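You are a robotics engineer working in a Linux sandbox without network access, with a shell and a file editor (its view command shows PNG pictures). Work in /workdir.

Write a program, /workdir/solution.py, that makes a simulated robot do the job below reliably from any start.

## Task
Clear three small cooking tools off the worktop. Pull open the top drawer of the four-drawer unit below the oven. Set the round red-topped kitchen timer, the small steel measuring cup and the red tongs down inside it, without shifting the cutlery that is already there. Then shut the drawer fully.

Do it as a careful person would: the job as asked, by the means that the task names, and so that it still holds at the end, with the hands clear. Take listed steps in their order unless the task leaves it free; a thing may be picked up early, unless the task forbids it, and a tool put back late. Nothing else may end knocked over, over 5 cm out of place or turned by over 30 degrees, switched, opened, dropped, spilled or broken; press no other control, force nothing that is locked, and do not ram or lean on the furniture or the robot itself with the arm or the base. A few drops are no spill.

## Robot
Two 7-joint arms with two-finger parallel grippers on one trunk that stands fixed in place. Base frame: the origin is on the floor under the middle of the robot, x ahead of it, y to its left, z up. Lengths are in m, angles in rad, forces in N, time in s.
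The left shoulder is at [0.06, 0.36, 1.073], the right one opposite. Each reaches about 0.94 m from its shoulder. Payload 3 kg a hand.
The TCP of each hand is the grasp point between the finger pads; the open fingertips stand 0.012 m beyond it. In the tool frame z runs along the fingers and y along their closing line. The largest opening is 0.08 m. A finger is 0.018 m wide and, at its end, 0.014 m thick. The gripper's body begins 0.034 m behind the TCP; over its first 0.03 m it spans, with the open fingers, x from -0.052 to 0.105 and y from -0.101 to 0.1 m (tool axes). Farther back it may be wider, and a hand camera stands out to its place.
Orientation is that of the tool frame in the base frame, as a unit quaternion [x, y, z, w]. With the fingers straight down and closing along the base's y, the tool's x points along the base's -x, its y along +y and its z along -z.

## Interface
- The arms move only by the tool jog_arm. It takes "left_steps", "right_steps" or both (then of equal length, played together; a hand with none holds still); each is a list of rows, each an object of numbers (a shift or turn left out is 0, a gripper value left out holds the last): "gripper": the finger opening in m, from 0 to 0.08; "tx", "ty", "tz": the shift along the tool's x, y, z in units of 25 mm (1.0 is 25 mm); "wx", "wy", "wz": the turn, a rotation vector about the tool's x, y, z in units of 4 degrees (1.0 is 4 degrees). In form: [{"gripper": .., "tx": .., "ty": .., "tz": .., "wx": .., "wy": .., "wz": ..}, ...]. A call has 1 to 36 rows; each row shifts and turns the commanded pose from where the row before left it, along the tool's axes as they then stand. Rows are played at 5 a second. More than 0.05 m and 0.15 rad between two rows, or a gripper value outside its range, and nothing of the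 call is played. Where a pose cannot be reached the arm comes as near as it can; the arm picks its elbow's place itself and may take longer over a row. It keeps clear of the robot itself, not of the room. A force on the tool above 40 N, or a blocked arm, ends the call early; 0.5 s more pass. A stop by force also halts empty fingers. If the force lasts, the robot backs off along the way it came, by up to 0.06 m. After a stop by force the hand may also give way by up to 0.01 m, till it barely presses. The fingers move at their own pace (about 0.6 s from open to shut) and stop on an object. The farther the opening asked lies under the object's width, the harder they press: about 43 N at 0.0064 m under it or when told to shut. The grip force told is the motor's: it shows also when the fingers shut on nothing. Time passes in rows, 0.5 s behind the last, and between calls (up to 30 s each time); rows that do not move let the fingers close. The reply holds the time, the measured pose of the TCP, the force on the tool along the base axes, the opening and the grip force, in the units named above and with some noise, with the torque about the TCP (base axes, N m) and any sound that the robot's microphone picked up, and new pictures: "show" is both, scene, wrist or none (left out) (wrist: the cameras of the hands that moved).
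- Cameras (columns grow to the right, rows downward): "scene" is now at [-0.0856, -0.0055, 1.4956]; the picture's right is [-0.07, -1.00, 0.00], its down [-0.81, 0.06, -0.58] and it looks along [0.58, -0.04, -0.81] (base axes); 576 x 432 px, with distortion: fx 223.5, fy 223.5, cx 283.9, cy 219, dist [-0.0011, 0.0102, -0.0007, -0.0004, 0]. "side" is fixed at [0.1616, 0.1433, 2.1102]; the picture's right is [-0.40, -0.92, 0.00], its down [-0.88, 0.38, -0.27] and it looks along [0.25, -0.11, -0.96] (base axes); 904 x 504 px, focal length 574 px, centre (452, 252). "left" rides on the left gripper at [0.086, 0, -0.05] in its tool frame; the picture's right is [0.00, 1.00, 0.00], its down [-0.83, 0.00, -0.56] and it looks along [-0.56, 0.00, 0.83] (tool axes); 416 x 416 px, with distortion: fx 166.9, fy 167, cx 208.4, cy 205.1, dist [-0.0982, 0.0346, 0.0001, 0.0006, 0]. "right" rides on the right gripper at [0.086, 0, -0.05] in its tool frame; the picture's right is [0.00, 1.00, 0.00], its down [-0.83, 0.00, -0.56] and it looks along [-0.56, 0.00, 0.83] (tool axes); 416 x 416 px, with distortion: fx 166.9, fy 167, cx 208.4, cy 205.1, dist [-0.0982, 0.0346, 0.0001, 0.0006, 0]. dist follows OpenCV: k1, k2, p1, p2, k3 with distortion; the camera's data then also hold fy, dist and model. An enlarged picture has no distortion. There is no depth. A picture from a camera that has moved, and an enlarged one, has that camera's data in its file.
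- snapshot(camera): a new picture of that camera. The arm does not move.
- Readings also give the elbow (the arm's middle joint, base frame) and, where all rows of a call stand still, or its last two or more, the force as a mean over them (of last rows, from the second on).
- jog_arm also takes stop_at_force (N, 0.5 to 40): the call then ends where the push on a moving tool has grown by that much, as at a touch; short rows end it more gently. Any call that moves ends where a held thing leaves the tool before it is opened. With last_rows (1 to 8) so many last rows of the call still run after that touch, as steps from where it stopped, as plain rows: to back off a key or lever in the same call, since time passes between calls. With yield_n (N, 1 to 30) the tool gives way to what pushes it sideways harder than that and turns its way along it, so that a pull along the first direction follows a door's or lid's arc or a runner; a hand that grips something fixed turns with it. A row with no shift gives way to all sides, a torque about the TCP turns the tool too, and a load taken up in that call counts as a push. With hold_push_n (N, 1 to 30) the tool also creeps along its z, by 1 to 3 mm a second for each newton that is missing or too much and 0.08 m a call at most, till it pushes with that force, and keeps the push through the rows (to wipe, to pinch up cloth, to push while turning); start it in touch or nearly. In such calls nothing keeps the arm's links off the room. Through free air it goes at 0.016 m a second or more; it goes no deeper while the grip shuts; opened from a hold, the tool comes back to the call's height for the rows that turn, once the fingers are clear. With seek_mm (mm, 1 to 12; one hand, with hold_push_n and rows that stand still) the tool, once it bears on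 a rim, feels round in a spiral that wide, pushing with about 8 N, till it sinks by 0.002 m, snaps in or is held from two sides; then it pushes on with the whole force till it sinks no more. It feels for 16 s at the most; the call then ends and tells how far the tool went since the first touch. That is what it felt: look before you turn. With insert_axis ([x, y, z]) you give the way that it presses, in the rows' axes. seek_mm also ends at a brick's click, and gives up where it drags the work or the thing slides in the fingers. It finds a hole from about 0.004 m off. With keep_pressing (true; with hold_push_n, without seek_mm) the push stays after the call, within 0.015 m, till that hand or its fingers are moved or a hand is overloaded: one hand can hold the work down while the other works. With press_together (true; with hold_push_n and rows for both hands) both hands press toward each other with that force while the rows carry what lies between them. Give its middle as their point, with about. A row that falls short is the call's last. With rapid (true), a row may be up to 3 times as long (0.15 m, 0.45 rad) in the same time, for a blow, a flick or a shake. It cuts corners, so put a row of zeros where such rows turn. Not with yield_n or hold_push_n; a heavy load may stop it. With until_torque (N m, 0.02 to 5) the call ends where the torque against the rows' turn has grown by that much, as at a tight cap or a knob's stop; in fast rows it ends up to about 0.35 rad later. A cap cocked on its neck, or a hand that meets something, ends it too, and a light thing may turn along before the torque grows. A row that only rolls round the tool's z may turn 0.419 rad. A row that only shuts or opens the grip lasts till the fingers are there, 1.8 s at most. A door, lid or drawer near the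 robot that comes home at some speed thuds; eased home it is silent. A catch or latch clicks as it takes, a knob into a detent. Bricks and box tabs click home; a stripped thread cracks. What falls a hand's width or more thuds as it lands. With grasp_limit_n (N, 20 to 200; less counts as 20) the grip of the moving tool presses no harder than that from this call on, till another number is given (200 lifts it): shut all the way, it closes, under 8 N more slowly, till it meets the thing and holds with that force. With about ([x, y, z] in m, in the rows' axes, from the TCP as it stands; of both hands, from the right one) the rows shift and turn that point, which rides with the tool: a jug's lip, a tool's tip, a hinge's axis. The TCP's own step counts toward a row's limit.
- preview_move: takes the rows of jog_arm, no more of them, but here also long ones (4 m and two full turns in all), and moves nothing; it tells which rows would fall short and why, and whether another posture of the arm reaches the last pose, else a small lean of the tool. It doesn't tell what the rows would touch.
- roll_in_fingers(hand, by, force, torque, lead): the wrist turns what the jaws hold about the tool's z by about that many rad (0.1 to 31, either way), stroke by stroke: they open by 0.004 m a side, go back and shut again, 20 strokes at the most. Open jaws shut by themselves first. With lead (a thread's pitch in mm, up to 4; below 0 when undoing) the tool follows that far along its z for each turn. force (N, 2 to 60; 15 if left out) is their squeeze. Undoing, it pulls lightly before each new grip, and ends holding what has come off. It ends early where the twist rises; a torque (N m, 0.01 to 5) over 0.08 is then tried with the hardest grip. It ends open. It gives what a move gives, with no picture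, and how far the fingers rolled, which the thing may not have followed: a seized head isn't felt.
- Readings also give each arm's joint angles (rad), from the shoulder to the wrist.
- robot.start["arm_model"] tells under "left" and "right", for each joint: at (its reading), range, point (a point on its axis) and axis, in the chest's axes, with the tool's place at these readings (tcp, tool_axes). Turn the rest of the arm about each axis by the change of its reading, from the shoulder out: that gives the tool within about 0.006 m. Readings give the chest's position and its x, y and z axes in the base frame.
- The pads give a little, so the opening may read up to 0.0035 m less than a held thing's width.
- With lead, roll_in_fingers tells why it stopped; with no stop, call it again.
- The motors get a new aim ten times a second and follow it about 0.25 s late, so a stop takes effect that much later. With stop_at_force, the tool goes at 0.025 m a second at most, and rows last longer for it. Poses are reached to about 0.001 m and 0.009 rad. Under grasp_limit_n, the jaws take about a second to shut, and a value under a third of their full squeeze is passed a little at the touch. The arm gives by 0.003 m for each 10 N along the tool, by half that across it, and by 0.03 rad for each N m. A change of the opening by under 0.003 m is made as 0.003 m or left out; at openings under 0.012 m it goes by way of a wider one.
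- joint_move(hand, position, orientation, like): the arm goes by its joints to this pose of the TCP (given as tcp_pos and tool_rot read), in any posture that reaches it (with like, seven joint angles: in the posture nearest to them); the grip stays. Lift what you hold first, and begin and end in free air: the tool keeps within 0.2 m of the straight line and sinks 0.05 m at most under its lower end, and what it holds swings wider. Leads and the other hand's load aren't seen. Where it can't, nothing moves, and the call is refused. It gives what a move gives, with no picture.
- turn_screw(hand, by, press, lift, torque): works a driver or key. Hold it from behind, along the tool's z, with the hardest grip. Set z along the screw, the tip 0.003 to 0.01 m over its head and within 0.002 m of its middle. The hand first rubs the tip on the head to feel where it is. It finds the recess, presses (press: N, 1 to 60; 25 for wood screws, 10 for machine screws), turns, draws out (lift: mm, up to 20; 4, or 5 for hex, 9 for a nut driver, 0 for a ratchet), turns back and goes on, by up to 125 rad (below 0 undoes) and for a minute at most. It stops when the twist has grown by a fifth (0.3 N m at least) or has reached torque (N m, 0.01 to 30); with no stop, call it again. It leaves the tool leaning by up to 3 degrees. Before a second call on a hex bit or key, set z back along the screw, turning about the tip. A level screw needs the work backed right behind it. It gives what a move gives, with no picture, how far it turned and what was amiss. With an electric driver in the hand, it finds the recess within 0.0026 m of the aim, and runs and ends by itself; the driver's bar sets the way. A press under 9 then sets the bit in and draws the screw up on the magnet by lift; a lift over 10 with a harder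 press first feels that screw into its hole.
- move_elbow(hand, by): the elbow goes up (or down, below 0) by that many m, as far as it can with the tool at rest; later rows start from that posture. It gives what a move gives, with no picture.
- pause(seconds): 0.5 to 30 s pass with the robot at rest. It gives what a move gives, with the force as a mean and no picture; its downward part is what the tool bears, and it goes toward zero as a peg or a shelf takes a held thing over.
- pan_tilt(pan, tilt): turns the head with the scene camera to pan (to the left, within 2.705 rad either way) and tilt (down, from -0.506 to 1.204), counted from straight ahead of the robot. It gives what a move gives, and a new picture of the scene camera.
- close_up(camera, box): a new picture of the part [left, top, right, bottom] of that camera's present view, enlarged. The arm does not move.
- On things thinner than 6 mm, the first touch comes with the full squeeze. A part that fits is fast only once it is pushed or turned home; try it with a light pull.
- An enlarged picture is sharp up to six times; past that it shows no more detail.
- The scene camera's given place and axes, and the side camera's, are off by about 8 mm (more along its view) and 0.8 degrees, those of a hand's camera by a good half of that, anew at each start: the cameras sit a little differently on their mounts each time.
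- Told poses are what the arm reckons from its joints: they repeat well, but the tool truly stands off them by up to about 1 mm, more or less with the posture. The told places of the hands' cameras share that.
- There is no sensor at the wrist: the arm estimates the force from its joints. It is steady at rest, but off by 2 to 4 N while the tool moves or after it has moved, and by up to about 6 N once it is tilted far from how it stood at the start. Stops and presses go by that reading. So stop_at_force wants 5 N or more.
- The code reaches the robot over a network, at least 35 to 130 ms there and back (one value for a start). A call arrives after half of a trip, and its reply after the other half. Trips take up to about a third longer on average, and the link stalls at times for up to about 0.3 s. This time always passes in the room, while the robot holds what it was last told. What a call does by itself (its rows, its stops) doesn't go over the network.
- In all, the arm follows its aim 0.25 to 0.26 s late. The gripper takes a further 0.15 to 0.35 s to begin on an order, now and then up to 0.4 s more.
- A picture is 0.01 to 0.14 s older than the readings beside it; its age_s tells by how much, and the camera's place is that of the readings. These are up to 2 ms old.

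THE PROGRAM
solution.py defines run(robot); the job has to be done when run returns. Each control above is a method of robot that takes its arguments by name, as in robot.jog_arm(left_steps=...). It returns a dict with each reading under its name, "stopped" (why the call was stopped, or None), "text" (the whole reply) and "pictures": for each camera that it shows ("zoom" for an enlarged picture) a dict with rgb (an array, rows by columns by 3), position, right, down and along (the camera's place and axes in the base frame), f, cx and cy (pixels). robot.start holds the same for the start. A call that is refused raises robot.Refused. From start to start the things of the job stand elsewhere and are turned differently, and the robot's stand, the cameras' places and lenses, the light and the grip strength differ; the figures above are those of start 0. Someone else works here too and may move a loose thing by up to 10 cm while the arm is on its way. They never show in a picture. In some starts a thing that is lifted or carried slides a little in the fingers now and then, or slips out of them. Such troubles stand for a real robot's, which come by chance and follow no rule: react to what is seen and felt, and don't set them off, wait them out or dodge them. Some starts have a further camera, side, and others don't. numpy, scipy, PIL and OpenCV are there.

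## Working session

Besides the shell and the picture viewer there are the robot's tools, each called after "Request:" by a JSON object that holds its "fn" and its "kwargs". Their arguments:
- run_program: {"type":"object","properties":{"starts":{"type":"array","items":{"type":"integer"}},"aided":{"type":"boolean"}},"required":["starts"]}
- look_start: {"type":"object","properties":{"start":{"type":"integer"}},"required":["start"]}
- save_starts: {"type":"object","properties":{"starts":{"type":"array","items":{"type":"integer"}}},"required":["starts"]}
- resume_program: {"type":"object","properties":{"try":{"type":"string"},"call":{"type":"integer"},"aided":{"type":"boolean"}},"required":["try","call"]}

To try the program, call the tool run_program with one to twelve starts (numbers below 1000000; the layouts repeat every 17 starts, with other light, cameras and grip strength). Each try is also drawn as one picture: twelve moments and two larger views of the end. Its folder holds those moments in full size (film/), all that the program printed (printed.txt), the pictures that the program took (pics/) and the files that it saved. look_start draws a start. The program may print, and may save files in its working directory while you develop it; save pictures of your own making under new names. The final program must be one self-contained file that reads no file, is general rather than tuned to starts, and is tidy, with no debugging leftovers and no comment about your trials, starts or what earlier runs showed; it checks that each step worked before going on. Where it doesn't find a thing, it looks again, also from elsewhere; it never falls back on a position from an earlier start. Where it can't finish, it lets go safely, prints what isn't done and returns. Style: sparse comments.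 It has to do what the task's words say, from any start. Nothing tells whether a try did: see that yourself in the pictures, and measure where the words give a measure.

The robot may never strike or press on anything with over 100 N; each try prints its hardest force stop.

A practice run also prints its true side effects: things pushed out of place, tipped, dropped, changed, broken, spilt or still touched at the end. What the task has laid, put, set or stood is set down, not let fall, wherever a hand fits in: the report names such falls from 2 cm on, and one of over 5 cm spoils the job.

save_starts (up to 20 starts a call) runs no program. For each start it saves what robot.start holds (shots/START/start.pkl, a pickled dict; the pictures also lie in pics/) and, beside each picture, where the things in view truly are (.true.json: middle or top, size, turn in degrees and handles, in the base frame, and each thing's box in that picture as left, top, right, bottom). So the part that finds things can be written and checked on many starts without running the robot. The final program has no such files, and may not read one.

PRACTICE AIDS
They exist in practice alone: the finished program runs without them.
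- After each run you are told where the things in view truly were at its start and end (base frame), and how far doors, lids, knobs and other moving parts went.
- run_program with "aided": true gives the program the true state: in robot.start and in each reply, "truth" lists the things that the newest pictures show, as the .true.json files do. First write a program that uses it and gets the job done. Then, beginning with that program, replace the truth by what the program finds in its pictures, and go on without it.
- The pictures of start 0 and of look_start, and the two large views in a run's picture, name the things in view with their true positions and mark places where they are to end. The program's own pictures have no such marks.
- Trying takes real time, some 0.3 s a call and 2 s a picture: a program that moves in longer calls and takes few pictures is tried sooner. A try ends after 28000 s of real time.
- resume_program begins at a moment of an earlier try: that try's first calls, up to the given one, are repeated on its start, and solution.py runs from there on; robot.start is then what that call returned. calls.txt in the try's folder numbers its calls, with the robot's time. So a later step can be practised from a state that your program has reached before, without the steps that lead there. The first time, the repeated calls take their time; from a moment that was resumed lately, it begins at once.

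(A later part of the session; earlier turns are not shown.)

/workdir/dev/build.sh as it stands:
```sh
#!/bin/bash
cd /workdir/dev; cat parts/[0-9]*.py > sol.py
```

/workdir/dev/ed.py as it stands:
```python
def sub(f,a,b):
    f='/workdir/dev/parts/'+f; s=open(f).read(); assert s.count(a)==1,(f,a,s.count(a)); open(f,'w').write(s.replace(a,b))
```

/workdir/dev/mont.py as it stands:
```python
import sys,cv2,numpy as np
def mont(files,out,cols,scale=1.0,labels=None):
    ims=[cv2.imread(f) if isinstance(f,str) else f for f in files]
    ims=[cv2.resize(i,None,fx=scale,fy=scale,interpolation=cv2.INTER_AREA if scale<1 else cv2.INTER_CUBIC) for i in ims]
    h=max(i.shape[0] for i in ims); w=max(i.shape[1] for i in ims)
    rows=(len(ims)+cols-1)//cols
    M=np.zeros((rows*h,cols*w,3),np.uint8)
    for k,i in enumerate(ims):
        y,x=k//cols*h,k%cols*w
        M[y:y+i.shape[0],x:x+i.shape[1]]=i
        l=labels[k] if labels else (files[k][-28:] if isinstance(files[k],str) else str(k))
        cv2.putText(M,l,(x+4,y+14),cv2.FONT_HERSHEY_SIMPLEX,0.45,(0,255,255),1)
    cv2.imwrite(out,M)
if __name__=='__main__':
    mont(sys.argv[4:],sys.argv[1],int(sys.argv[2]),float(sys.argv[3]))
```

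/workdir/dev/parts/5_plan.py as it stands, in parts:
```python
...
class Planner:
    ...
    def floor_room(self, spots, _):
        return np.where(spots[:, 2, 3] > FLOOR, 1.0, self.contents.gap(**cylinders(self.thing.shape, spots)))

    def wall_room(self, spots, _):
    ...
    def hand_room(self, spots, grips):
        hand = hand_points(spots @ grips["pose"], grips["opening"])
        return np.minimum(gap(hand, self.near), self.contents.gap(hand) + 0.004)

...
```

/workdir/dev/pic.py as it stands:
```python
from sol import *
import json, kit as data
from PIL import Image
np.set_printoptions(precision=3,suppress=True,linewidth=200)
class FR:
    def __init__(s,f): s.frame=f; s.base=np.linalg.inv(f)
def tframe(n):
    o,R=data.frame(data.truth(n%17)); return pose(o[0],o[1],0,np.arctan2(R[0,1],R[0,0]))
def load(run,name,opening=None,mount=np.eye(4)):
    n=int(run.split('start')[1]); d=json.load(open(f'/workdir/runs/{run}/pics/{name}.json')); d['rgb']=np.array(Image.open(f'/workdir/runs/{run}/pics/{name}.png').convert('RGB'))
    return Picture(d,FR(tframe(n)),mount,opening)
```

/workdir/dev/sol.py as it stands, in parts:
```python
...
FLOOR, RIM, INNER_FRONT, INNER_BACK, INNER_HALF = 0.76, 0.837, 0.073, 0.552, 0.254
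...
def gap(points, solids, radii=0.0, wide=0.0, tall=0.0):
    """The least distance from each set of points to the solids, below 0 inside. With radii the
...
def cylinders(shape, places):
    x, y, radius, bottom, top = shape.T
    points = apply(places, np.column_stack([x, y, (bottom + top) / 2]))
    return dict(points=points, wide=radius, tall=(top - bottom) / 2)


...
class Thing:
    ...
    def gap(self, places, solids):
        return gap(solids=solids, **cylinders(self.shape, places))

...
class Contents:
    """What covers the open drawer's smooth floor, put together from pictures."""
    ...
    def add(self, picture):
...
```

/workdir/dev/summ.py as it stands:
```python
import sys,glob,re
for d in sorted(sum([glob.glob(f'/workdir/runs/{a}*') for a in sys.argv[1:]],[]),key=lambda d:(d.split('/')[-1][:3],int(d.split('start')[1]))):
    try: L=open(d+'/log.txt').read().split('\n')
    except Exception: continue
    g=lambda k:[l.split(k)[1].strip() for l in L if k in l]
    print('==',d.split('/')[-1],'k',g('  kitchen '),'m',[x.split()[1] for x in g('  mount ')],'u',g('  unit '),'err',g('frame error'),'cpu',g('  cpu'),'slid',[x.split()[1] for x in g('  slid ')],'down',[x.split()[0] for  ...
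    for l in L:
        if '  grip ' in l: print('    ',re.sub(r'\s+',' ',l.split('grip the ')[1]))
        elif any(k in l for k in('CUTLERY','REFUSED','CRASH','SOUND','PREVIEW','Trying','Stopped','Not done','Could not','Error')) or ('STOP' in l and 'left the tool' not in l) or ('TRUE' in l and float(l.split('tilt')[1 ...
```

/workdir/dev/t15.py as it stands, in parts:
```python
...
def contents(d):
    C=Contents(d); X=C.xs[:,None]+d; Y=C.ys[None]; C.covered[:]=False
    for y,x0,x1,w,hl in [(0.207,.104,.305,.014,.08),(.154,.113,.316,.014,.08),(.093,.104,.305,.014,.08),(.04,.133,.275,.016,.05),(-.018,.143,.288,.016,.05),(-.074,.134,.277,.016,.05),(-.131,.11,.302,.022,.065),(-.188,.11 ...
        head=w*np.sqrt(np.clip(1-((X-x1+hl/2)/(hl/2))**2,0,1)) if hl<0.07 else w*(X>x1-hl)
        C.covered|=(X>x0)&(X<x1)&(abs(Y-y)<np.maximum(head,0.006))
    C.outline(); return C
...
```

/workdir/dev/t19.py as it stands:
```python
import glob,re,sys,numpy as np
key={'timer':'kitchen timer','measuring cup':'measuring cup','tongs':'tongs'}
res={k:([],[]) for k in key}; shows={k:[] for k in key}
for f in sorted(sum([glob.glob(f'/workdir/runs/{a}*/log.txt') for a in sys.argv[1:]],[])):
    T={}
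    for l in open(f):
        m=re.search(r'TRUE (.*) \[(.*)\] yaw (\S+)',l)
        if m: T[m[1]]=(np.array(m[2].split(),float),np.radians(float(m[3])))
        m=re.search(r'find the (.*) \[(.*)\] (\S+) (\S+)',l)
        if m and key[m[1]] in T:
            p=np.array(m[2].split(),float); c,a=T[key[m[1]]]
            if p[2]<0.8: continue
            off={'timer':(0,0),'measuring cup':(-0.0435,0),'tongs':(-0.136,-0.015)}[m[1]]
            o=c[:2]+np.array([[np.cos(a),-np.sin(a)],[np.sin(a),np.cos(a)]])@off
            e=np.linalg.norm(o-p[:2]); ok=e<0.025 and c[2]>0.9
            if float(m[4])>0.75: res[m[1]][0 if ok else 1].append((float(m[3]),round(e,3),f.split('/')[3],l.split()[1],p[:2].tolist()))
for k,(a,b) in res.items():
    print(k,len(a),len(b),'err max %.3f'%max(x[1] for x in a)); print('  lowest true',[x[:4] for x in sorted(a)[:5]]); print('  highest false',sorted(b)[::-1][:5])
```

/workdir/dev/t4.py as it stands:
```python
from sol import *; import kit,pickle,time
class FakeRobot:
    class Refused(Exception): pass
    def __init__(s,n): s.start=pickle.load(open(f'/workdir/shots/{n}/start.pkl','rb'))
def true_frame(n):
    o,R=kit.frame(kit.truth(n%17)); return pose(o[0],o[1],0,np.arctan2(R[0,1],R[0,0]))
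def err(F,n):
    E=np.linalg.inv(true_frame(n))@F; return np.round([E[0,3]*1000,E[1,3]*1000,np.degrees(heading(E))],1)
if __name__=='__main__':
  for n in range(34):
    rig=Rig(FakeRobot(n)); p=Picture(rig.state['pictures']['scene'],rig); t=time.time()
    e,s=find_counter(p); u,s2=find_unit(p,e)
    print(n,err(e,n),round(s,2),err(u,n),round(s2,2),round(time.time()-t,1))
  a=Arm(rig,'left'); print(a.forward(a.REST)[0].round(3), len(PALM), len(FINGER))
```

```bash
cd /workdir/dev; python3 summ.py 023 | cut -c1-230; python3 t19.py 023 | sed 's/np.float64//g' | cut -c1-260
```

```text
== 023_start52 k ['0.9'] m ['0.85', '0.94'] u ['0.35 0.68'] err ['[-0.887 -2.338] 0.08'] cpu ['136'] slid ['0.1704', '0.4654', '0.1729', '0.0001'] down ['0.0005', '-0.0015', '0.0001']
     timer left [0. 0. 0.035] rise 15 to [0.359 0.115 0.76 ] 0 lift 0.055 in 0.001
     measuring cup left [0.072 0. 0.05 ] rise 0 to [0.388 0.196 0.76 ] 179 lift 0.055 in 0.0
     tongs right [ 0.237 -0.031 0.027] rise 0 to [0.439 0.139 0.76 ] -113 lift 0.035 in 0.001
== 023_start53 k ['0.91'] m ['0.86', '0.94'] u ['0.35 0.67'] err ['[-1.5    0.421] -0.02'] cpu ['204'] slid ['0.1695', '0.4668', '0.1714', '0.001'] down ['0.067', '0.0011', '-0.0004', '0.0011']
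     timer left [0. 0. 0.038] rise 30 to [0.38 0.04 0.76] -51 lift 0.085 in 0.0
  ! 209.5 #94 Trying again: the left hand was stopped: stopped in row 7 (left hand): the held thing left the tool; the commanded pose is now the measured 
     timer left [0. 0. 0.038] rise 30 to [0.377 0.052 0.76 ] 3 lift 0.085 in 0.0
     measuring cup left [0.072 0. 0.05 ] rise 0 to [0.385 0.139 0.76 ] -178 lift 0.055 in 0.0
  ! 319.5 #137 Trying again: the measuring cup had been moved.
     measuring cup left [0.072 0. 0.05 ] rise 0 to [0.379 0.155 0.76 ] -164 lift 0.055 in 0.0
     tongs right [0.09 0. 0.018] rise 15 to [0.311 0.041 0.76 ] -72 lift 0.035 in 0.0
== 023_start54 k ['0.95'] m ['0.91', '0.94'] u ['0.34 0.67'] err ['[ 1.55  -1.335] 0.09'] cpu ['154'] slid ['0.1693', '0.4649', '0.1721', '0.0024'] down ['0.0007', '0.0004', '0.0006']
     timer left [0. 0. 0.038] rise 30 to [0.38 0.163 0.76 ] 0 lift 0.055 in 0.002
     measuring cup left [0.072 0. 0.05 ] rise 0 to [0.388 0.076 0.76 ] 163 lift 0.055 in 0.0
     tongs right [0.09 0. 0.018] rise 0 to [0.316 0.033 0.76 ] -69 lift 0.035 in 0.0
== 023_start55 k ['0.93'] m ['0.85', '0.91'] u ['0.36 0.61'] err ['[-2.152  0.46 ] -0.11'] cpu ['116'] slid ['0.1714', '0.4667', '0.1728', '-0.0009'] down ['0.0012', '-0.0001', '-0.0001']
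     timer left [0. 0. 0.042] rise 54 to [0.41 0.041 0.76 ] -145 lift 0.055 in 0.0
     measuring cup left [0.072 0. 0.05 ] rise 0 to [0.407 0.134 0.76 ] -178 lift 0.055 in 0.0
     tongs left [0.09 0. 0.018] rise 0 to [0.32 0.026 0.76 ] -71 lift 0.035 in 0.0
  ! 273.6 #127 Trying again: the tongs had been moved.
     tongs left [0.12 0. 0.018] rise 0 to [0.332 0.034 0.76 ] -80 lift 0.035 in 0.003
== 023_start56 k ['0.92'] m ['0.91', '0.93'] u ['0.33 0.76'] err ['[ 0.713 -0.925] 0.00'] cpu ['112'] slid ['0.1706', '0.4654', '0.1727', '0.0019'] down ['0.0001', '-0.0011', '0.0']
     timer left [0. 0. 0.042] rise 54 to [0.412 0.067 0.76 ] 0 lift 0.035 in 0.0
     measuring cup left [0.072 0. 0.05 ] rise 15 to [0.394 0.188 0.76 ] -137 lift 0.055 in 0.0
     tongs left [0.09 0. 0.018] rise 0 to [0.321 0.053 0.76 ] -75 lift 0.035 in 0.0
== 023_start57 k ['0.92'] m ['0.83', '0.91'] u ['0.36 0.64'] err ['[-0.346 -1.42 ] -0.00'] cpu ['160'] slid ['0.1716', '0.334', '0.1724', '0.0009'] down ['0.0', '-0.0018', '-0.0018']
     timer left [0. 0. 0.035] rise -15 to [0.125 0.014 0.76 ] -15 lift 0.035 in 0.0
     measuring cup left [0.11 0. 0.05] rise 30 to [ 0.336 -0.065 0.76 ] -153 lift 0.035 in 0.053
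     tongs left [ 0.155 -0.022 0.02 ] rise 15 to [ 0.197 -0.032 0.771] 98 lift 0.035 in 0.0
  ! 310.1 #145 Trying again: the tongs had been moved.
     tongs left [ 0.237 -0.031 0.027] rise 0 to [0.214 0.196 0.771] -85 lift 0.035 in 0.0
== 023_start58 k ['0.93'] m ['0.87', '0.86'] u ['0.36 0.72'] err ['[0.249 0.131] 0.21'] cpu ['153'] slid ['0.1707', '0.4669', '0.1716', '0.0004'] down ['0.0003', '-0.0011', '-0.0006']
     timer left [0. 0. 0.035] rise -15 to [0.409 0.092 0.76 ] 0 lift 0.055 in 0.0
     measuring cup left [0.072 0. 0.05 ] rise 0 to [0.376 0.184 0.76 ] -134 lift 0.055 in 0.0
     tongs left [0.09 0. 0.018] rise 15 to [0.316 0.045 0.76 ] -74 lift 0.035 in 0.0
  ! 320.7 #149 Trying again: the tongs had been moved.
     tongs left [0.065 0. 0.018] rise 15 to [0.324 0.023 0.76 ] -62 lift 0.035 in 0.027
== 023_start60 k ['0.93'] m ['0.9', '0.93'] u ['0.39 0.56'] err ['[-2.878 -2.009] -0.02'] cpu ['159'] slid ['0.1694', '0.4644', '0.1726', '-0.0009'] down ['0.0006', '-0.0006', '0.0001']
     timer right [0. 0. 0.04] rise 42 to [ 0.388 -0.168 0.76 ] 0 lift 0.035 in 0.004
  ! 213.5 #91 Trying again: the timer had been moved.
     timer right [0. 0. 0.042] rise 54 to [0.413 0.018 0.76 ] 0 lift 0.035 in 0.0
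     measuring cup right [0.11 0. 0.05] rise 30 to [ 0.467 -0.11 0.76 ] -171 lift 0.035 in 0.053
     tongs left [0.065 0. 0.018] rise 0 to [0.355 0.179 0.76 ] -93 lift 0.035 in 0.028
== 023_start61 k ['0.9'] m ['0.87', '0.92'] u ['0.31 0.75'] err ['[0.047 2.067] -0.10'] cpu ['154'] slid ['0.1709', '0.4289', '0.1705', '0.0028'] down ['0.0008', '-0.0006', '0.0004']
     timer left [0. 0. 0.04] rise 42 to [ 0.116 -0.041 0.76 ] 166 lift 0.055 in 0.0
     measuring cup left [0.072 0. 0.05 ] rise 0 to [0.375 0.175 0.76 ] -134 lift 0.055 in 0.0
  ! 241.6 #103 Trying again: the measuring cup had been moved.
     measuring cup left [0.072 0. 0.05 ] rise 15 to [0.377 0.121 0.76 ] 167 lift 0.055 in 0.0
     tongs right [0.04 0. 0.018] rise 15 to [0.305 0.004 0.76 ] -56 lift 0.035 in 0.068
== 023_start64 k ['0.96'] m ['0.88', '0.9'] u ['0.35 0.61'] err ['[-1.749 -1.35 ] 0.08'] cpu ['130'] slid ['0.1708', '0.4664', '0.1716', '-0.002'] down ['0.0015', '0.0006', '0.002']
     timer left [0. 0. 0.042] rise 54 to [0.411 0.148 0.76 ] 34 lift 0.055 in 0.0
     measuring cup left [-0.037 0. 0.043] rise 35 to [ 0.368 -0.016 0.76 ] -103 lift 0.055 in 0.0
     tongs right [0.04 0. 0.018] rise 30 to [0.239 0.072 0.76 ] -3 lift 0.035 in 0.054
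  ! 365.9 #176   CUTLERY MOVED ('fork', -2) [0.    0.007 0.   ]
timer 33 1 err max 0.006
  lowest true [(0.84, (0.003), '023_start55', '#22'), (0.9, (0.001), '023_start52', '#26'), (0.9, (0.002), '023_start53', '#28'), (0.9, (0.002), '023_start53', '#78'), (0.9, (0.003), '023_start55', '#26')]
  highest false [(0.27, (0.57), '023_start53', '#22', [0.071, -0.009])]
measuring cup 34 12 err max 0.006
  lowest true [(0.47, (0.002), '023_start55', '#22'), (0.52, (0.005), '023_start58', '#31'), (0.54, (0.005), '023_start58', '#110'), (0.56, (0.002), '023_start54', '#29'), (0.57, (0.003), '023_start58', '#34')]
  highest false [(0.34, (0.508), '023_start64', '#25', [-0.119, 0.316]), (0.33, (0.312), '023_start58', '#22', [-0.066, 0.369]), (0.33, (0.137), '023_start58', '#28', [-0.043, 0.567]), (0.32, (0.5), '023_start64', '#31', [-0.116, 0.323]), (0.32, (0.388), '023_
tongs 36 0 err max 0.010
  lowest true [(0.91, (0.001), '023_start58', '#137'), (0.92, (0.003), '023_start58', '#156'), (0.94, (0.003), '023_start57', '#26'), (0.96, (0.002), '023_start58', '#153'), (0.96, (0.002), '023_start61', '#24')]
  highest false []
```

```bash
cd /workdir/dev; python3 - <<'E'
from ed import sub
P='5_plan.py'
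sub(P,'self.contents.gap(hand) + 0.004)','self.contents.gap(hand, wide=0.003, tall=-0.004))')
sub(P,'''        return np.where(spots[:, 2, 3] > FLOOR, 1.0, self.contents.gap(**cylinders(self.thing.shape, spots)))
''','''        room = self.contents.gap(**cylinders(self.thing.shape, spots)) - 0.002
        return np.where(spots[:, 2, 3] > FLOOR, 1.0, room)
''')
E
./build.sh; export OMP_NUM_THREADS=1 OPENBLAS_NUM_THREADS=1; (timeout 570 python3 t15.py m1.png 6 10 13 1 9 15 0 2 3 > e1.txt 2>&1 & timeout 570 python3 t15.py m2.png 4 5 7 8 11 12 14 16 > e2.txt 2>&1; wait); cat e1.txt e2.txt
```

```text
6 d 0.334 ['l 1.51 r41 l35', 'l 0.14 r14 l35', 'l 3.45 r14 l35 ONTOP'] [9, 60, 49] 47.9s
10 d 0.434 ['l 0.36 r30 l55', 'l 0.12 r0 l55', 'r 0.24 r14 l35'] [120, 60, 46] 59.5s
13 d 0.468 ['l 0.48 r53 l55', 'l 0.66 r35 l55', 'r 0.44 r-14 l35'] [60, 45, 48] 43.7s
1 d 0.468 ['r 0.45 r53 l55', 'l 0.34 r-14 l55', 'r 0.48 r-14 l35'] [120, 60, 18] 59.4s
9 d 0.468 ['r 0.06 r29 l35', 'r 0.13 r29 l35', 'l 0.28 r0 l35'] [120, 120, 35] 48.9s
15 d 0.468 ['r 0.20 r41 l35', 'l 0.23 r-14 l35', 'l 0.39 r0 l35'] [120, 60, 21] 39.9s
0 d 0.468 ['r 0.05 r0 l55', 'l 0.04 r0 l55', 'r 0.04 r14 l35'] [120, 60, 46] 55.0s
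2 d 0.468 ['l 0.12 r14 l85', 'l 0.09 r0 l55', 'r 0.11 r14 l35'] [120, 120, 47] 62.2s
3 d 0.468 ['l 0.06 r14 l55', 'l 0.09 r0 l55', 'r 0.03 r0 l35'] [120, 75, 31] 110.4s
4 d 0.468 ['l 0.27 r53 l55', 'l 0.07 r0 l55', 'l 0.03 r0 l35'] [60, 60, 85] 48.7s
5 d 0.468 ['l 0.17 r53 l35', 'l 0.06 r14 l55', 'l 0.01 r0 l35'] [60, 60, 49] 29.7s
7 d 0.468 ['l 0.32 r41 l55', 'l 0.13 r0 l55', 'l 0.09 r0 l35'] [120, 60, 85] 64.0s
8 d 0.468 ['l 0.04 r0 l35', 'l 0.05 r0 l55', 'l 0.05 r0 l35'] [60, 60, 60] 37.2s
11 d 0.468 ['r 0.19 r29 l35', 'l 0.06 r14 l35', 'l 0.16 r14 l35'] [120, 120, 57] 62.9s
12 d 0.468 ['l 0.04 r0 l55', 'l 0.10 r14 l55', 'l 0.03 r0 l35'] [120, 60, 60] 43.5s
14 d 0.468 ['l 0.07 r0 l55', 'l 0.13 r0 l55', 'r 0.07 r14 l35'] [60, 54, 120] 63.7s
16 d 0.468 ['l 0.06 r14 l55', 'l 0.11 r0 l55', 'l 0.09 r0 l35'] [60, 60, 46] 36.0s
```

View /workdir/dev/m1.png

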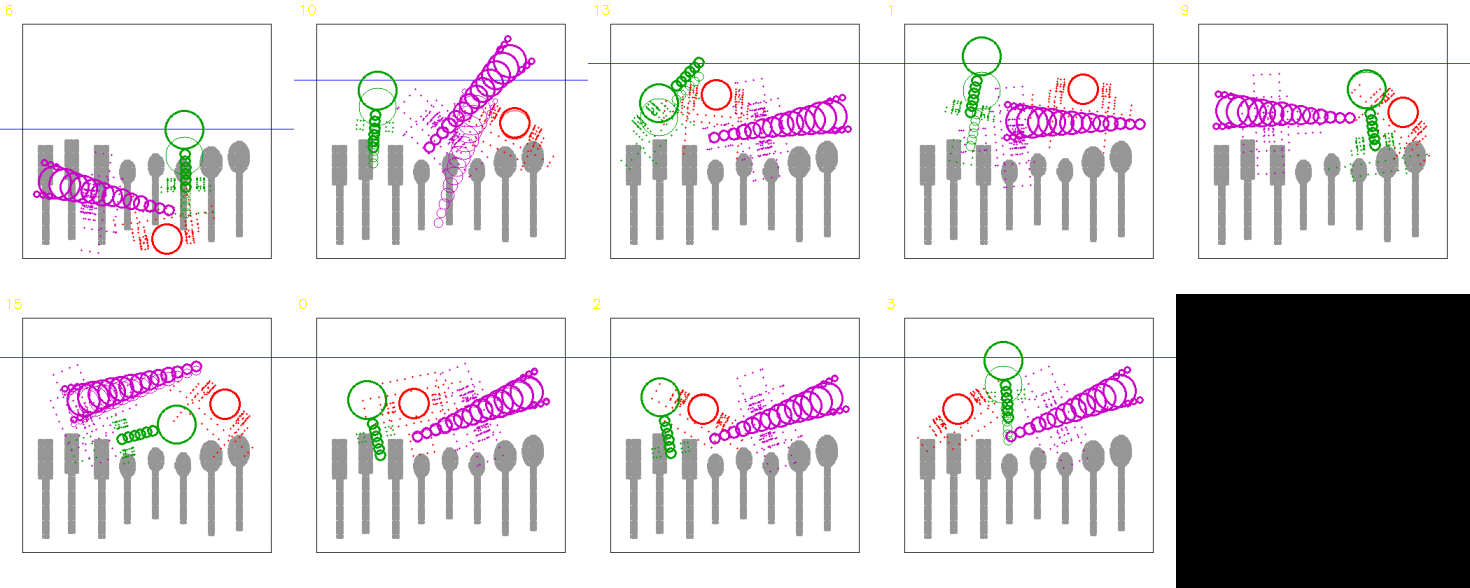

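```bash
cd /workdir/dev; cat > t25.py <<'E'
from pic import *
import glob,os,re
from mont import mont
def survey(run):
    L=open(f'/workdir/runs/{run}/log.txt').read()
    d=[float(x) for x in re.findall(r'slid \w+ (\S+)',L)][1]; a=int(re.findall(r'#(\d+)   slid',L)[1]); b=int(re.findall(r'#(\d+)   unseen',L)[-1])
    calls=[l.split() for l in open(f'/workdir/runs/{run}/calls.txt')]
    ups=[int(c[0]) for c in calls if c[-1]=='close_up']; zs=sorted(os.path.basename(f)[:-4] for f in glob.glob(f'/workdir/runs/{run}/pics/*_zoom.png'))
    C=Contents(d)
    for u,z in zip(ups,zs):
        if a<u<=b: C.add(load(run,z,0.08))
    return C,d
if __name__=='__main__':
  ims=[];R=sys.argv[1:]
  for run in R:
    C,d=survey(run); m=C.distance==0; ends=[]
    for y in (0.207,.154,.093,.04,-.018,-.074,-.131,-.188):
        r=np.flatnonzero(m[:,abs(C.ys-y)<0.016].any(1)); ends.append(round(float(C.xs[r[0]]+d),3))
    print(run,ends); ims.append(cv2.cvtColor((255-m[::-1,::-1]*200).astype(np.uint8),8))
  mont(ims,'m3.png',6,0.8,R)
E
sed -i '1a import sys' t25.py; python3 t25.py 018_start6 019_start6 022_start40 023_start57 023_start61 023_start64 023_start52 023_start53 023_start54 023_start55 023_start58 023_start60
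```

```text
018_start6 [0.089, 0.119, 0.089, 0.136, 0.151, 0.142, 0.115, 0.125]
019_start6 [0.089, 0.118, 0.089, 0.137, 0.149, 0.14, 0.115, 0.125]
022_start40 [0.113, 0.124, 0.115, 0.154, 0.152, 0.142, 0.116, 0.125]
023_start57 [0.122, 0.131, 0.122, 0.149, 0.158, 0.148, 0.124, 0.133]
023_start61 [0.089, 0.089, 0.125, 0.155, 0.157, 0.148, 0.13, 0.089]
023_start64 [0.114, 0.123, 0.116, 0.143, 0.089, 0.089, 0.089, 0.089]
023_start52 [0.089, 0.122, 0.113, 0.142, 0.145, 0.136, 0.089, 0.119]
023_start53 [0.116, 0.125, 0.118, 0.146, 0.152, 0.142, 0.116, 0.127]
023_start54 [0.089, 0.089, 0.089, 0.155, 0.089, 0.089, 0.089, 0.089]
023_start55 [0.089, 0.121, 0.089, 0.139, 0.152, 0.143, 0.119, 0.128]
023_start58 [0.089, 0.089, 0.113, 0.145, 0.154, 0.145, 0.089, 0.089]
023_start60 [0.089, 0.089, 0.089, 0.142, 0.152, 0.142, 0.116, 0.125]
```

View /workdir/dev/m3.png

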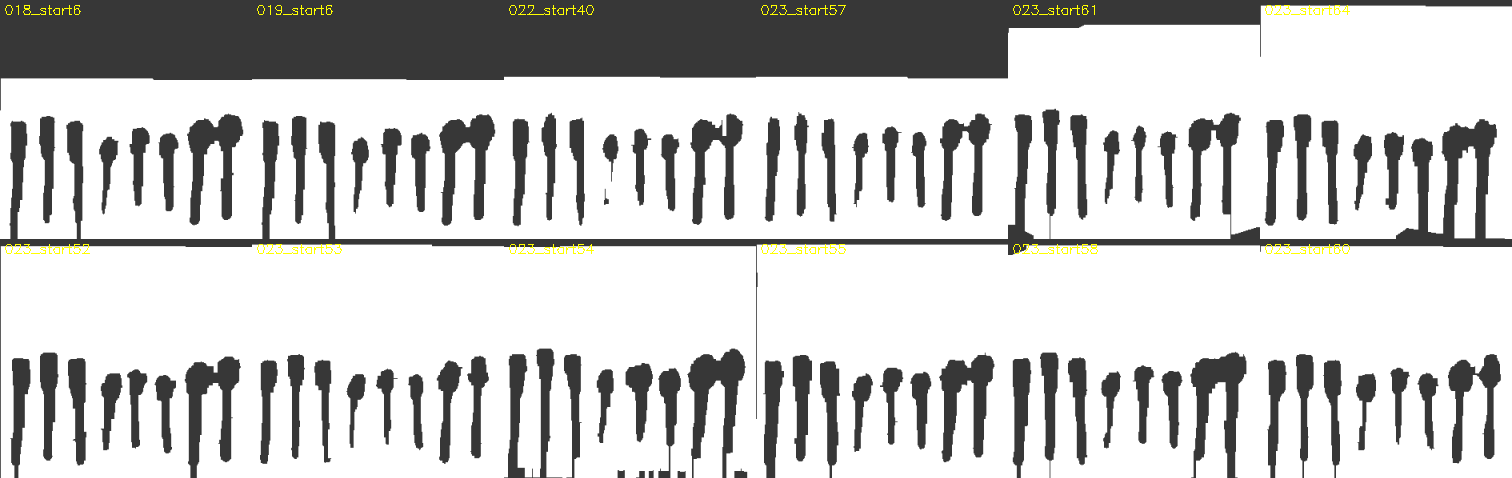

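```bash
cd /workdir/dev; ls; wc -l parts/*; cat parts/5_plan.py
```

```text
__pycache__
ba.py
build.sh
cam.py
cups.py
data.py
dbg.py
e1.txt
e2.txt
ed.py
final.py
final_solution.py
fz1.txt
fz2.txt
gather.py
kin.py
kit.py
m1.png
m2.png
m3.png
mont.py
o1.txt
o2.txt
parts
parts_v1
pic.py
probe.py
probe2.py
rob.py
set.pkl
show.py
show.txt
sol.py
sol_v1.py
summ.py
t1.py
t10.py
t11.py
t12.py
t13.py
t14.py
t15.py
t16.py
t17.py
t18.py
t19.py
t2.py
t20.py
t21.py
t22.py
t23.py
t24.py
t25.py
t3.py
t4.py
t5.py
t6.py
t7.py
t8.py
t9.py
truths.py
wrapper.py
x0.npy
  175 parts/1_geometry.py
  154 parts/2_vision.py
  259 parts/3_arm.py
  216 parts/4_things.py
  204 parts/5_plan.py
  441 parts/6_job.py
 1449 total


APPROACH = 0.075
BLOCKED = 10.0
NOTHING = np.zeros((0, 7))


def strain(*shares):
    """The cost of the tightest of some clearances, each given as a share of what is ample."""
    least = np.min(shares, 0)
    return np.where(least > 0.1, 1 - np.sqrt(np.clip(least, 0, 1)), BLOCKED)


@dataclass(eq=False)
class Carry:
    """A way to pick a thing up and set it down in the drawer."""
    arm: Arm
    thing: Thing
    idea: np.ndarray    # the spot's x, y and z, how far the thing is turned, and the number of the grip
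    joints: np.ndarray  # the posture in which the hand starts its approach
    high: np.ndarray    # the thing's poses from lifted to over the drawer,
    low: np.ndarray     # from let down into it to over the spot,
    spot: np.ndarray    # and on the spot
    away: np.ndarray    # the empty hand's poses after that
    cost: float

    @property
    def grip(self):
        return self.thing.grips[int(self.idea[4])]


class Planner:
    """Tries many grips and spots for one arm and one thing, and keeps those that leave room."""

    def __init__(self, arm, thing, furniture, others, contents):
        self.arm, self.thing, self.contents = arm, thing, contents
        self.solids = np.vstack([furniture, others])
        self.near = np.vstack([furniture[:6], others[others[:, 4] < UNDER]])
        self.pick_costs = np.full(len(thing.grips), BLOCKED)
        self.hovers, self.holds = np.zeros((2, len(thing.grips), 7))
        self.rate_picks()

    def rate_picks(self):
        """Each grip's cost where the thing lies, with the postures before and after the approach."""
        arm, thing = self.arm, self.thing
        tools = thing.place @ thing.grips["pose"]
        approach = np.stack([backed(tools, APPROACH * share) for share in (1, 0.6, 0.3, 0)], 1)
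        hand, palm = hand_points(approach, thing.grips["opening"][:, None]), apply(tools, PALM)
        room = np.min([gap(hand, self.solids[1:]).min(1), gap(hand, WORKTOP).min(1) + 0.012, gap(palm, WORKTOP)], 0)
        keep = (gap(palm, thing.solids(thing.place)) > 0) & (room > 0.001) & (arm.spare_reach(approach).min(1) > 0.002)
        if keep.any():
            self.hovers[keep], slack = arm.postures(approach[keep, 0])
            along, later = arm.follow(self.hovers[keep], approach[keep, 1:])
            self.holds[keep] = along[:, -1]
            self.pick_costs[keep] = thing.grips["cost"][keep] + strain(
                room[keep] / 0.012, slack / 0.25, later / 0.25, arm.link_gap(along[:, -1], self.solids) / 0.04)

    def draw(self, level, count=120000):
        """Random ideas with the hand in the open part of the drawer; many lie square to it."""
        random, start = self.arm.rig.random, heading(self.thing.place)
        usable = (self.pick_costs < BLOCKED) & ~(self.thing.grips["squeezes"] & (level > FLOOR))
        if not usable.any():
            return np.zeros((0, 5))
        picks = random.choice(np.flatnonzero(usable), count)
        turns = start + random.uniform(-4.5, 4.5, count)
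        square = np.round(turns / np.pi) * np.pi + random.normal(0, 0.05, count)
        turns = np.where(random.random(count) < 0.3, square, turns)
        hands = random.uniform([self.contents.front + 0.03, -INNER_HALF], [-0.01, INNER_HALF], (count, 2))
        spots = hands - (pose(yaw=turns) @ self.thing.grips["pose"][picks])[:, :2, 3]
        return np.column_stack([spots, np.full(count, level), turns - start, picks])

    def unpack(self, ideas):
        spots = pose(*ideas[:, :3].T, heading(self.thing.place) + ideas[:, 3])
        return spots, self.thing.grips[ideas[:, 4].astype(int)]

    def floor_room(self, spots, _):
        room = self.contents.gap(**cylinders(self.thing.shape, spots)) - 0.002
        return np.where(spots[:, 2, 3] > FLOOR, 1.0, room)

    def wall_room(self, spots, _):
        return self.thing.gap(spots, self.near)

    def hand_room(self, spots, grips):
        hand = hand_points(spots @ grips["pose"], grips["opening"])
        return np.minimum(gap(hand, self.near), self.contents.gap(hand, wide=0.003, tall=-0.004))

    def rate(self, ideas):
        """The cost of each idea as far as its pick and its spot tell."""
        spots, grips = self.unpack(ideas)
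        costs = self.pick_costs[ideas[:, 4].astype(int)] + 0.02 * np.abs(ideas[:, 3])
        costs += strain(self.arm.spare_reach(spots @ grips["pose"]) / 0.012)
        for room, most in ((self.floor_room, 90000), (self.wall_room, 30000), (self.hand_room, 9000)):
            some, rest = np.split(np.flatnonzero(costs < BLOCKED), [most])
            costs[some] += strain(room(spots[some], grips[some]) / 0.016)
            costs[rest] = BLOCKED
        return costs

    def improve(self, ideas):
        for noise in (0.006, 0.003, 0.0015):
            tries = ideas + self.arm.rig.random.normal(0, noise, (8, *ideas.shape)) * [1, 1, 0, 10, 0]
            tries[0] = ideas
            costs = np.array([self.rate(some) for some in tries])
            ideas = tries[costs.argmin(0), np.arange(len(ideas))]
        return ideas, costs.min(0)

    def ways_in(self, spots, grips):
        """Low ways to over the spots from where the thing can be let down: clear of the worktop's
        edge, and swivelled about the hand if it would not fit otherwise. Also gives those swivels."""
        thing, swivels = self.thing, leans(25, 45, 65)[:, None]
        ends = shifted(spots, z=min(CUTLERY_TOP + 0.022, UNDER - 0.02 - thing.shape[:, 4].max()) - spots[:, 2, 3])
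        pivots = pose(*(ends @ grips)[:, :2, 3].T)
        held = np.linalg.inv(pivots) @ ends
        turned = pivots @ pose(yaw=swivels) @ held
        body = cylinders(thing.shape, turned)
        depth = np.maximum((body["points"][..., 0] + body["wide"]).max(-1), apply(turned @ grips, PALM)[..., 0].max(-1))
        outs = np.maximum(depth - EDGE + 0.016, 0)
        entries = shifted(turned, x=-outs)
        room = np.minimum(thing.gap(entries, self.near), gap(apply(entries @ grips, PALM), self.near))
        best = (np.minimum(room, 0.012) - 0.002 * np.abs(swivels)).argmax(0)
        out, swivel, shares = outs[best, np.arange(len(spots))], swivels[best, 0], np.linspace(1, 0, 5)[:, None]
        return np.swapaxes(pivots @ pose(x=-out * shares, yaw=swivel * shares) @ held, 0, 1), swivel

    def ways_over(self, entries, turns, grips):
        """Level ways to over the entries, above the worktop or the drawer all along and no higher than needed."""
        thing = self.thing
        start, ends = thing.middle(thing.place), thing.middle(entries)
        corner = np.broadcast_to([0.07, min(start[1], 0.17), 0], ends.shape)
        legs = np.vstack([np.linspace(start, corner, 7), np.linspace(corner, ends, 5)[1:]])
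        turns = heading(thing.place) + np.linspace(0, turns, len(legs))
        ways = np.swapaxes(thing.place_at(legs[..., 0], legs[..., 1], TOP, turns), 0, 1)
        lifts = np.full(len(ways), 0.085)
        for lift in (0.055, 0.035):
            lifted = shifted(ways[:, 1:], z=lift)
            room = np.minimum(thing.gap(lifted, self.solids), gap(apply(lifted @ grips[:, None], PALM), self.solids))
            lifts[room.min(1) > 0.02] = lift
        return shifted(ways, z=lifts[:, None]), lifts

    def work_out(self, ideas):
        """The carries that the arm can make of these ideas."""
        arm, thing = self.arm, self.thing
        ideas, costs = self.improve(ideas)
        (spots, grips), picks = self.unpack(ideas), ideas[:, 4].astype(int)
        low, swivels = self.ways_in(spots, grips["pose"])
        high, lifts = self.ways_over(low[:, 0], ideas[:, 3] + swivels, grips["pose"])
        passed = np.concatenate([high, (high[:, -1:] + low[:, :1]) / 2, low], 1)
        tools, last = passed @ grips["pose"][:, None], spots @ grips["pose"]
        away = [backed(last, APPROACH * share) for share in (0.3, 0.6, 1)]
        away = np.stack([*away, shifted(away[-1], z=np.maximum(0.97 - away[-1][:, 2, 3], 0))], 1)
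        room = np.min([thing.gap(passed[:, 1:], self.solids).min(1),
                       hand_gap(tools[:, 1:], grips["width"][:, None], self.solids).min(1),
                       hand_gap(away, grips["opening"][:, None], self.solids).min(1)], 0)
        tools = np.concatenate([tools, last[:, None], away], 1)
        along, slack = arm.follow(self.holds[picks], tools)
        links = np.minimum(arm.link_gap(along, self.solids), arm.stand_gap(tools, 0.08)).min(1)
        costs += strain(room / 0.012, slack / 0.25, links / 0.04) + 2 * (lifts - 0.035)
        costs += 0.7 * distance(low[:, 0], low[:, -1]) - 0.3 * np.minimum(thing.middle(low[:, 0])[:, 0] + 0.1, 0)
        costs += 3 * (ideas[:, 2] > FLOOR)
        return [Carry(arm, thing, ideas[i], self.hovers[picks[i]], high[i], low[i], spots[i], away[i], costs[i])
                for i in np.flatnonzero(costs < BLOCKED)]

    def carries(self, level, earlier, count=60):
        """Good and well spread ways to spots on that level; earlier carries are tried again."""
        known = [carry.idea for carry in earlier if carry.arm is self.arm and carry.idea[2] == level]
        ideas = np.vstack([*known, self.draw(level)])
        if not len(ideas):
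            return []
        costs = self.rate(ideas) - 0.5 * (np.arange(len(ideas)) < len(known))
        ideas, found = ideas[self.spread_out(ideas, costs + 0.5)], []
        for first in range(0, min(len(ideas), 9 * count), 3 * count):
            if len(found) < count:
                found += self.work_out(ideas[first:first + 3 * count])
        ideas, costs = np.array([c.idea for c in found]).reshape(-1, 5), np.array([c.cost for c in found])
        return [found[i] for i in self.spread_out(ideas, costs)[:count]]

    def spread_out(self, ideas, costs):
        """The feasible ideas, cheap ones first, with those put back that repeat a place and turn."""
        order = np.argsort(costs)[:np.count_nonzero(costs < BLOCKED)]
        turns = np.mod(ideas[order, 3], 2 * np.pi) * (len(self.thing.shape) > 1)
        cells = np.floor(np.column_stack([ideas[order, :2], turns]) / [0.03, 0.025, 0.35])
        repeats, seen = np.zeros(len(order)), {}
        for i, cell in enumerate(map(tuple, cells)):
            repeats[i] = seen[cell] = seen.get(cell, -1) + 1
        return order[np.argsort(0.25 * repeats + costs[order], kind="stable")]


def clash(earlier, later):
    """For each pair of carries, what the earlier one's thing lying at its spot costs the later one."""
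    thing = later[0].thing
    places = np.array([[*carry.low, carry.spot] for carry in later])
    grips = np.array([[carry.grip] for carry in later])
    hands = hand_points(places[:, ::5] @ grips["pose"], grips["opening"])
    solids = [carry.thing.solids(carry.spot) for carry in earlier]
    return np.array([strain(thing.gap(places, s).min(1) / 0.016, gap(hands, s).min(1) / 0.016) for s in solids])


def best_together(pools):
    """One carry from each pool, to be made in that order, with the least joint cost."""
    def laid(values, *axes):
        return np.expand_dims(values, tuple(set(range(len(pools))) - set(axes)))

    total = sum(laid(np.array([carry.cost for carry in pool]), i) for i, pool in enumerate(pools))
    for i, j in itertools.combinations(range(len(pools)), 2):
        total = total + laid(clash(pools[i], pools[j]), i, j)
    return [pool[i] for pool, i in zip(pools, np.unravel_index(total.argmin(), total.shape))]
```

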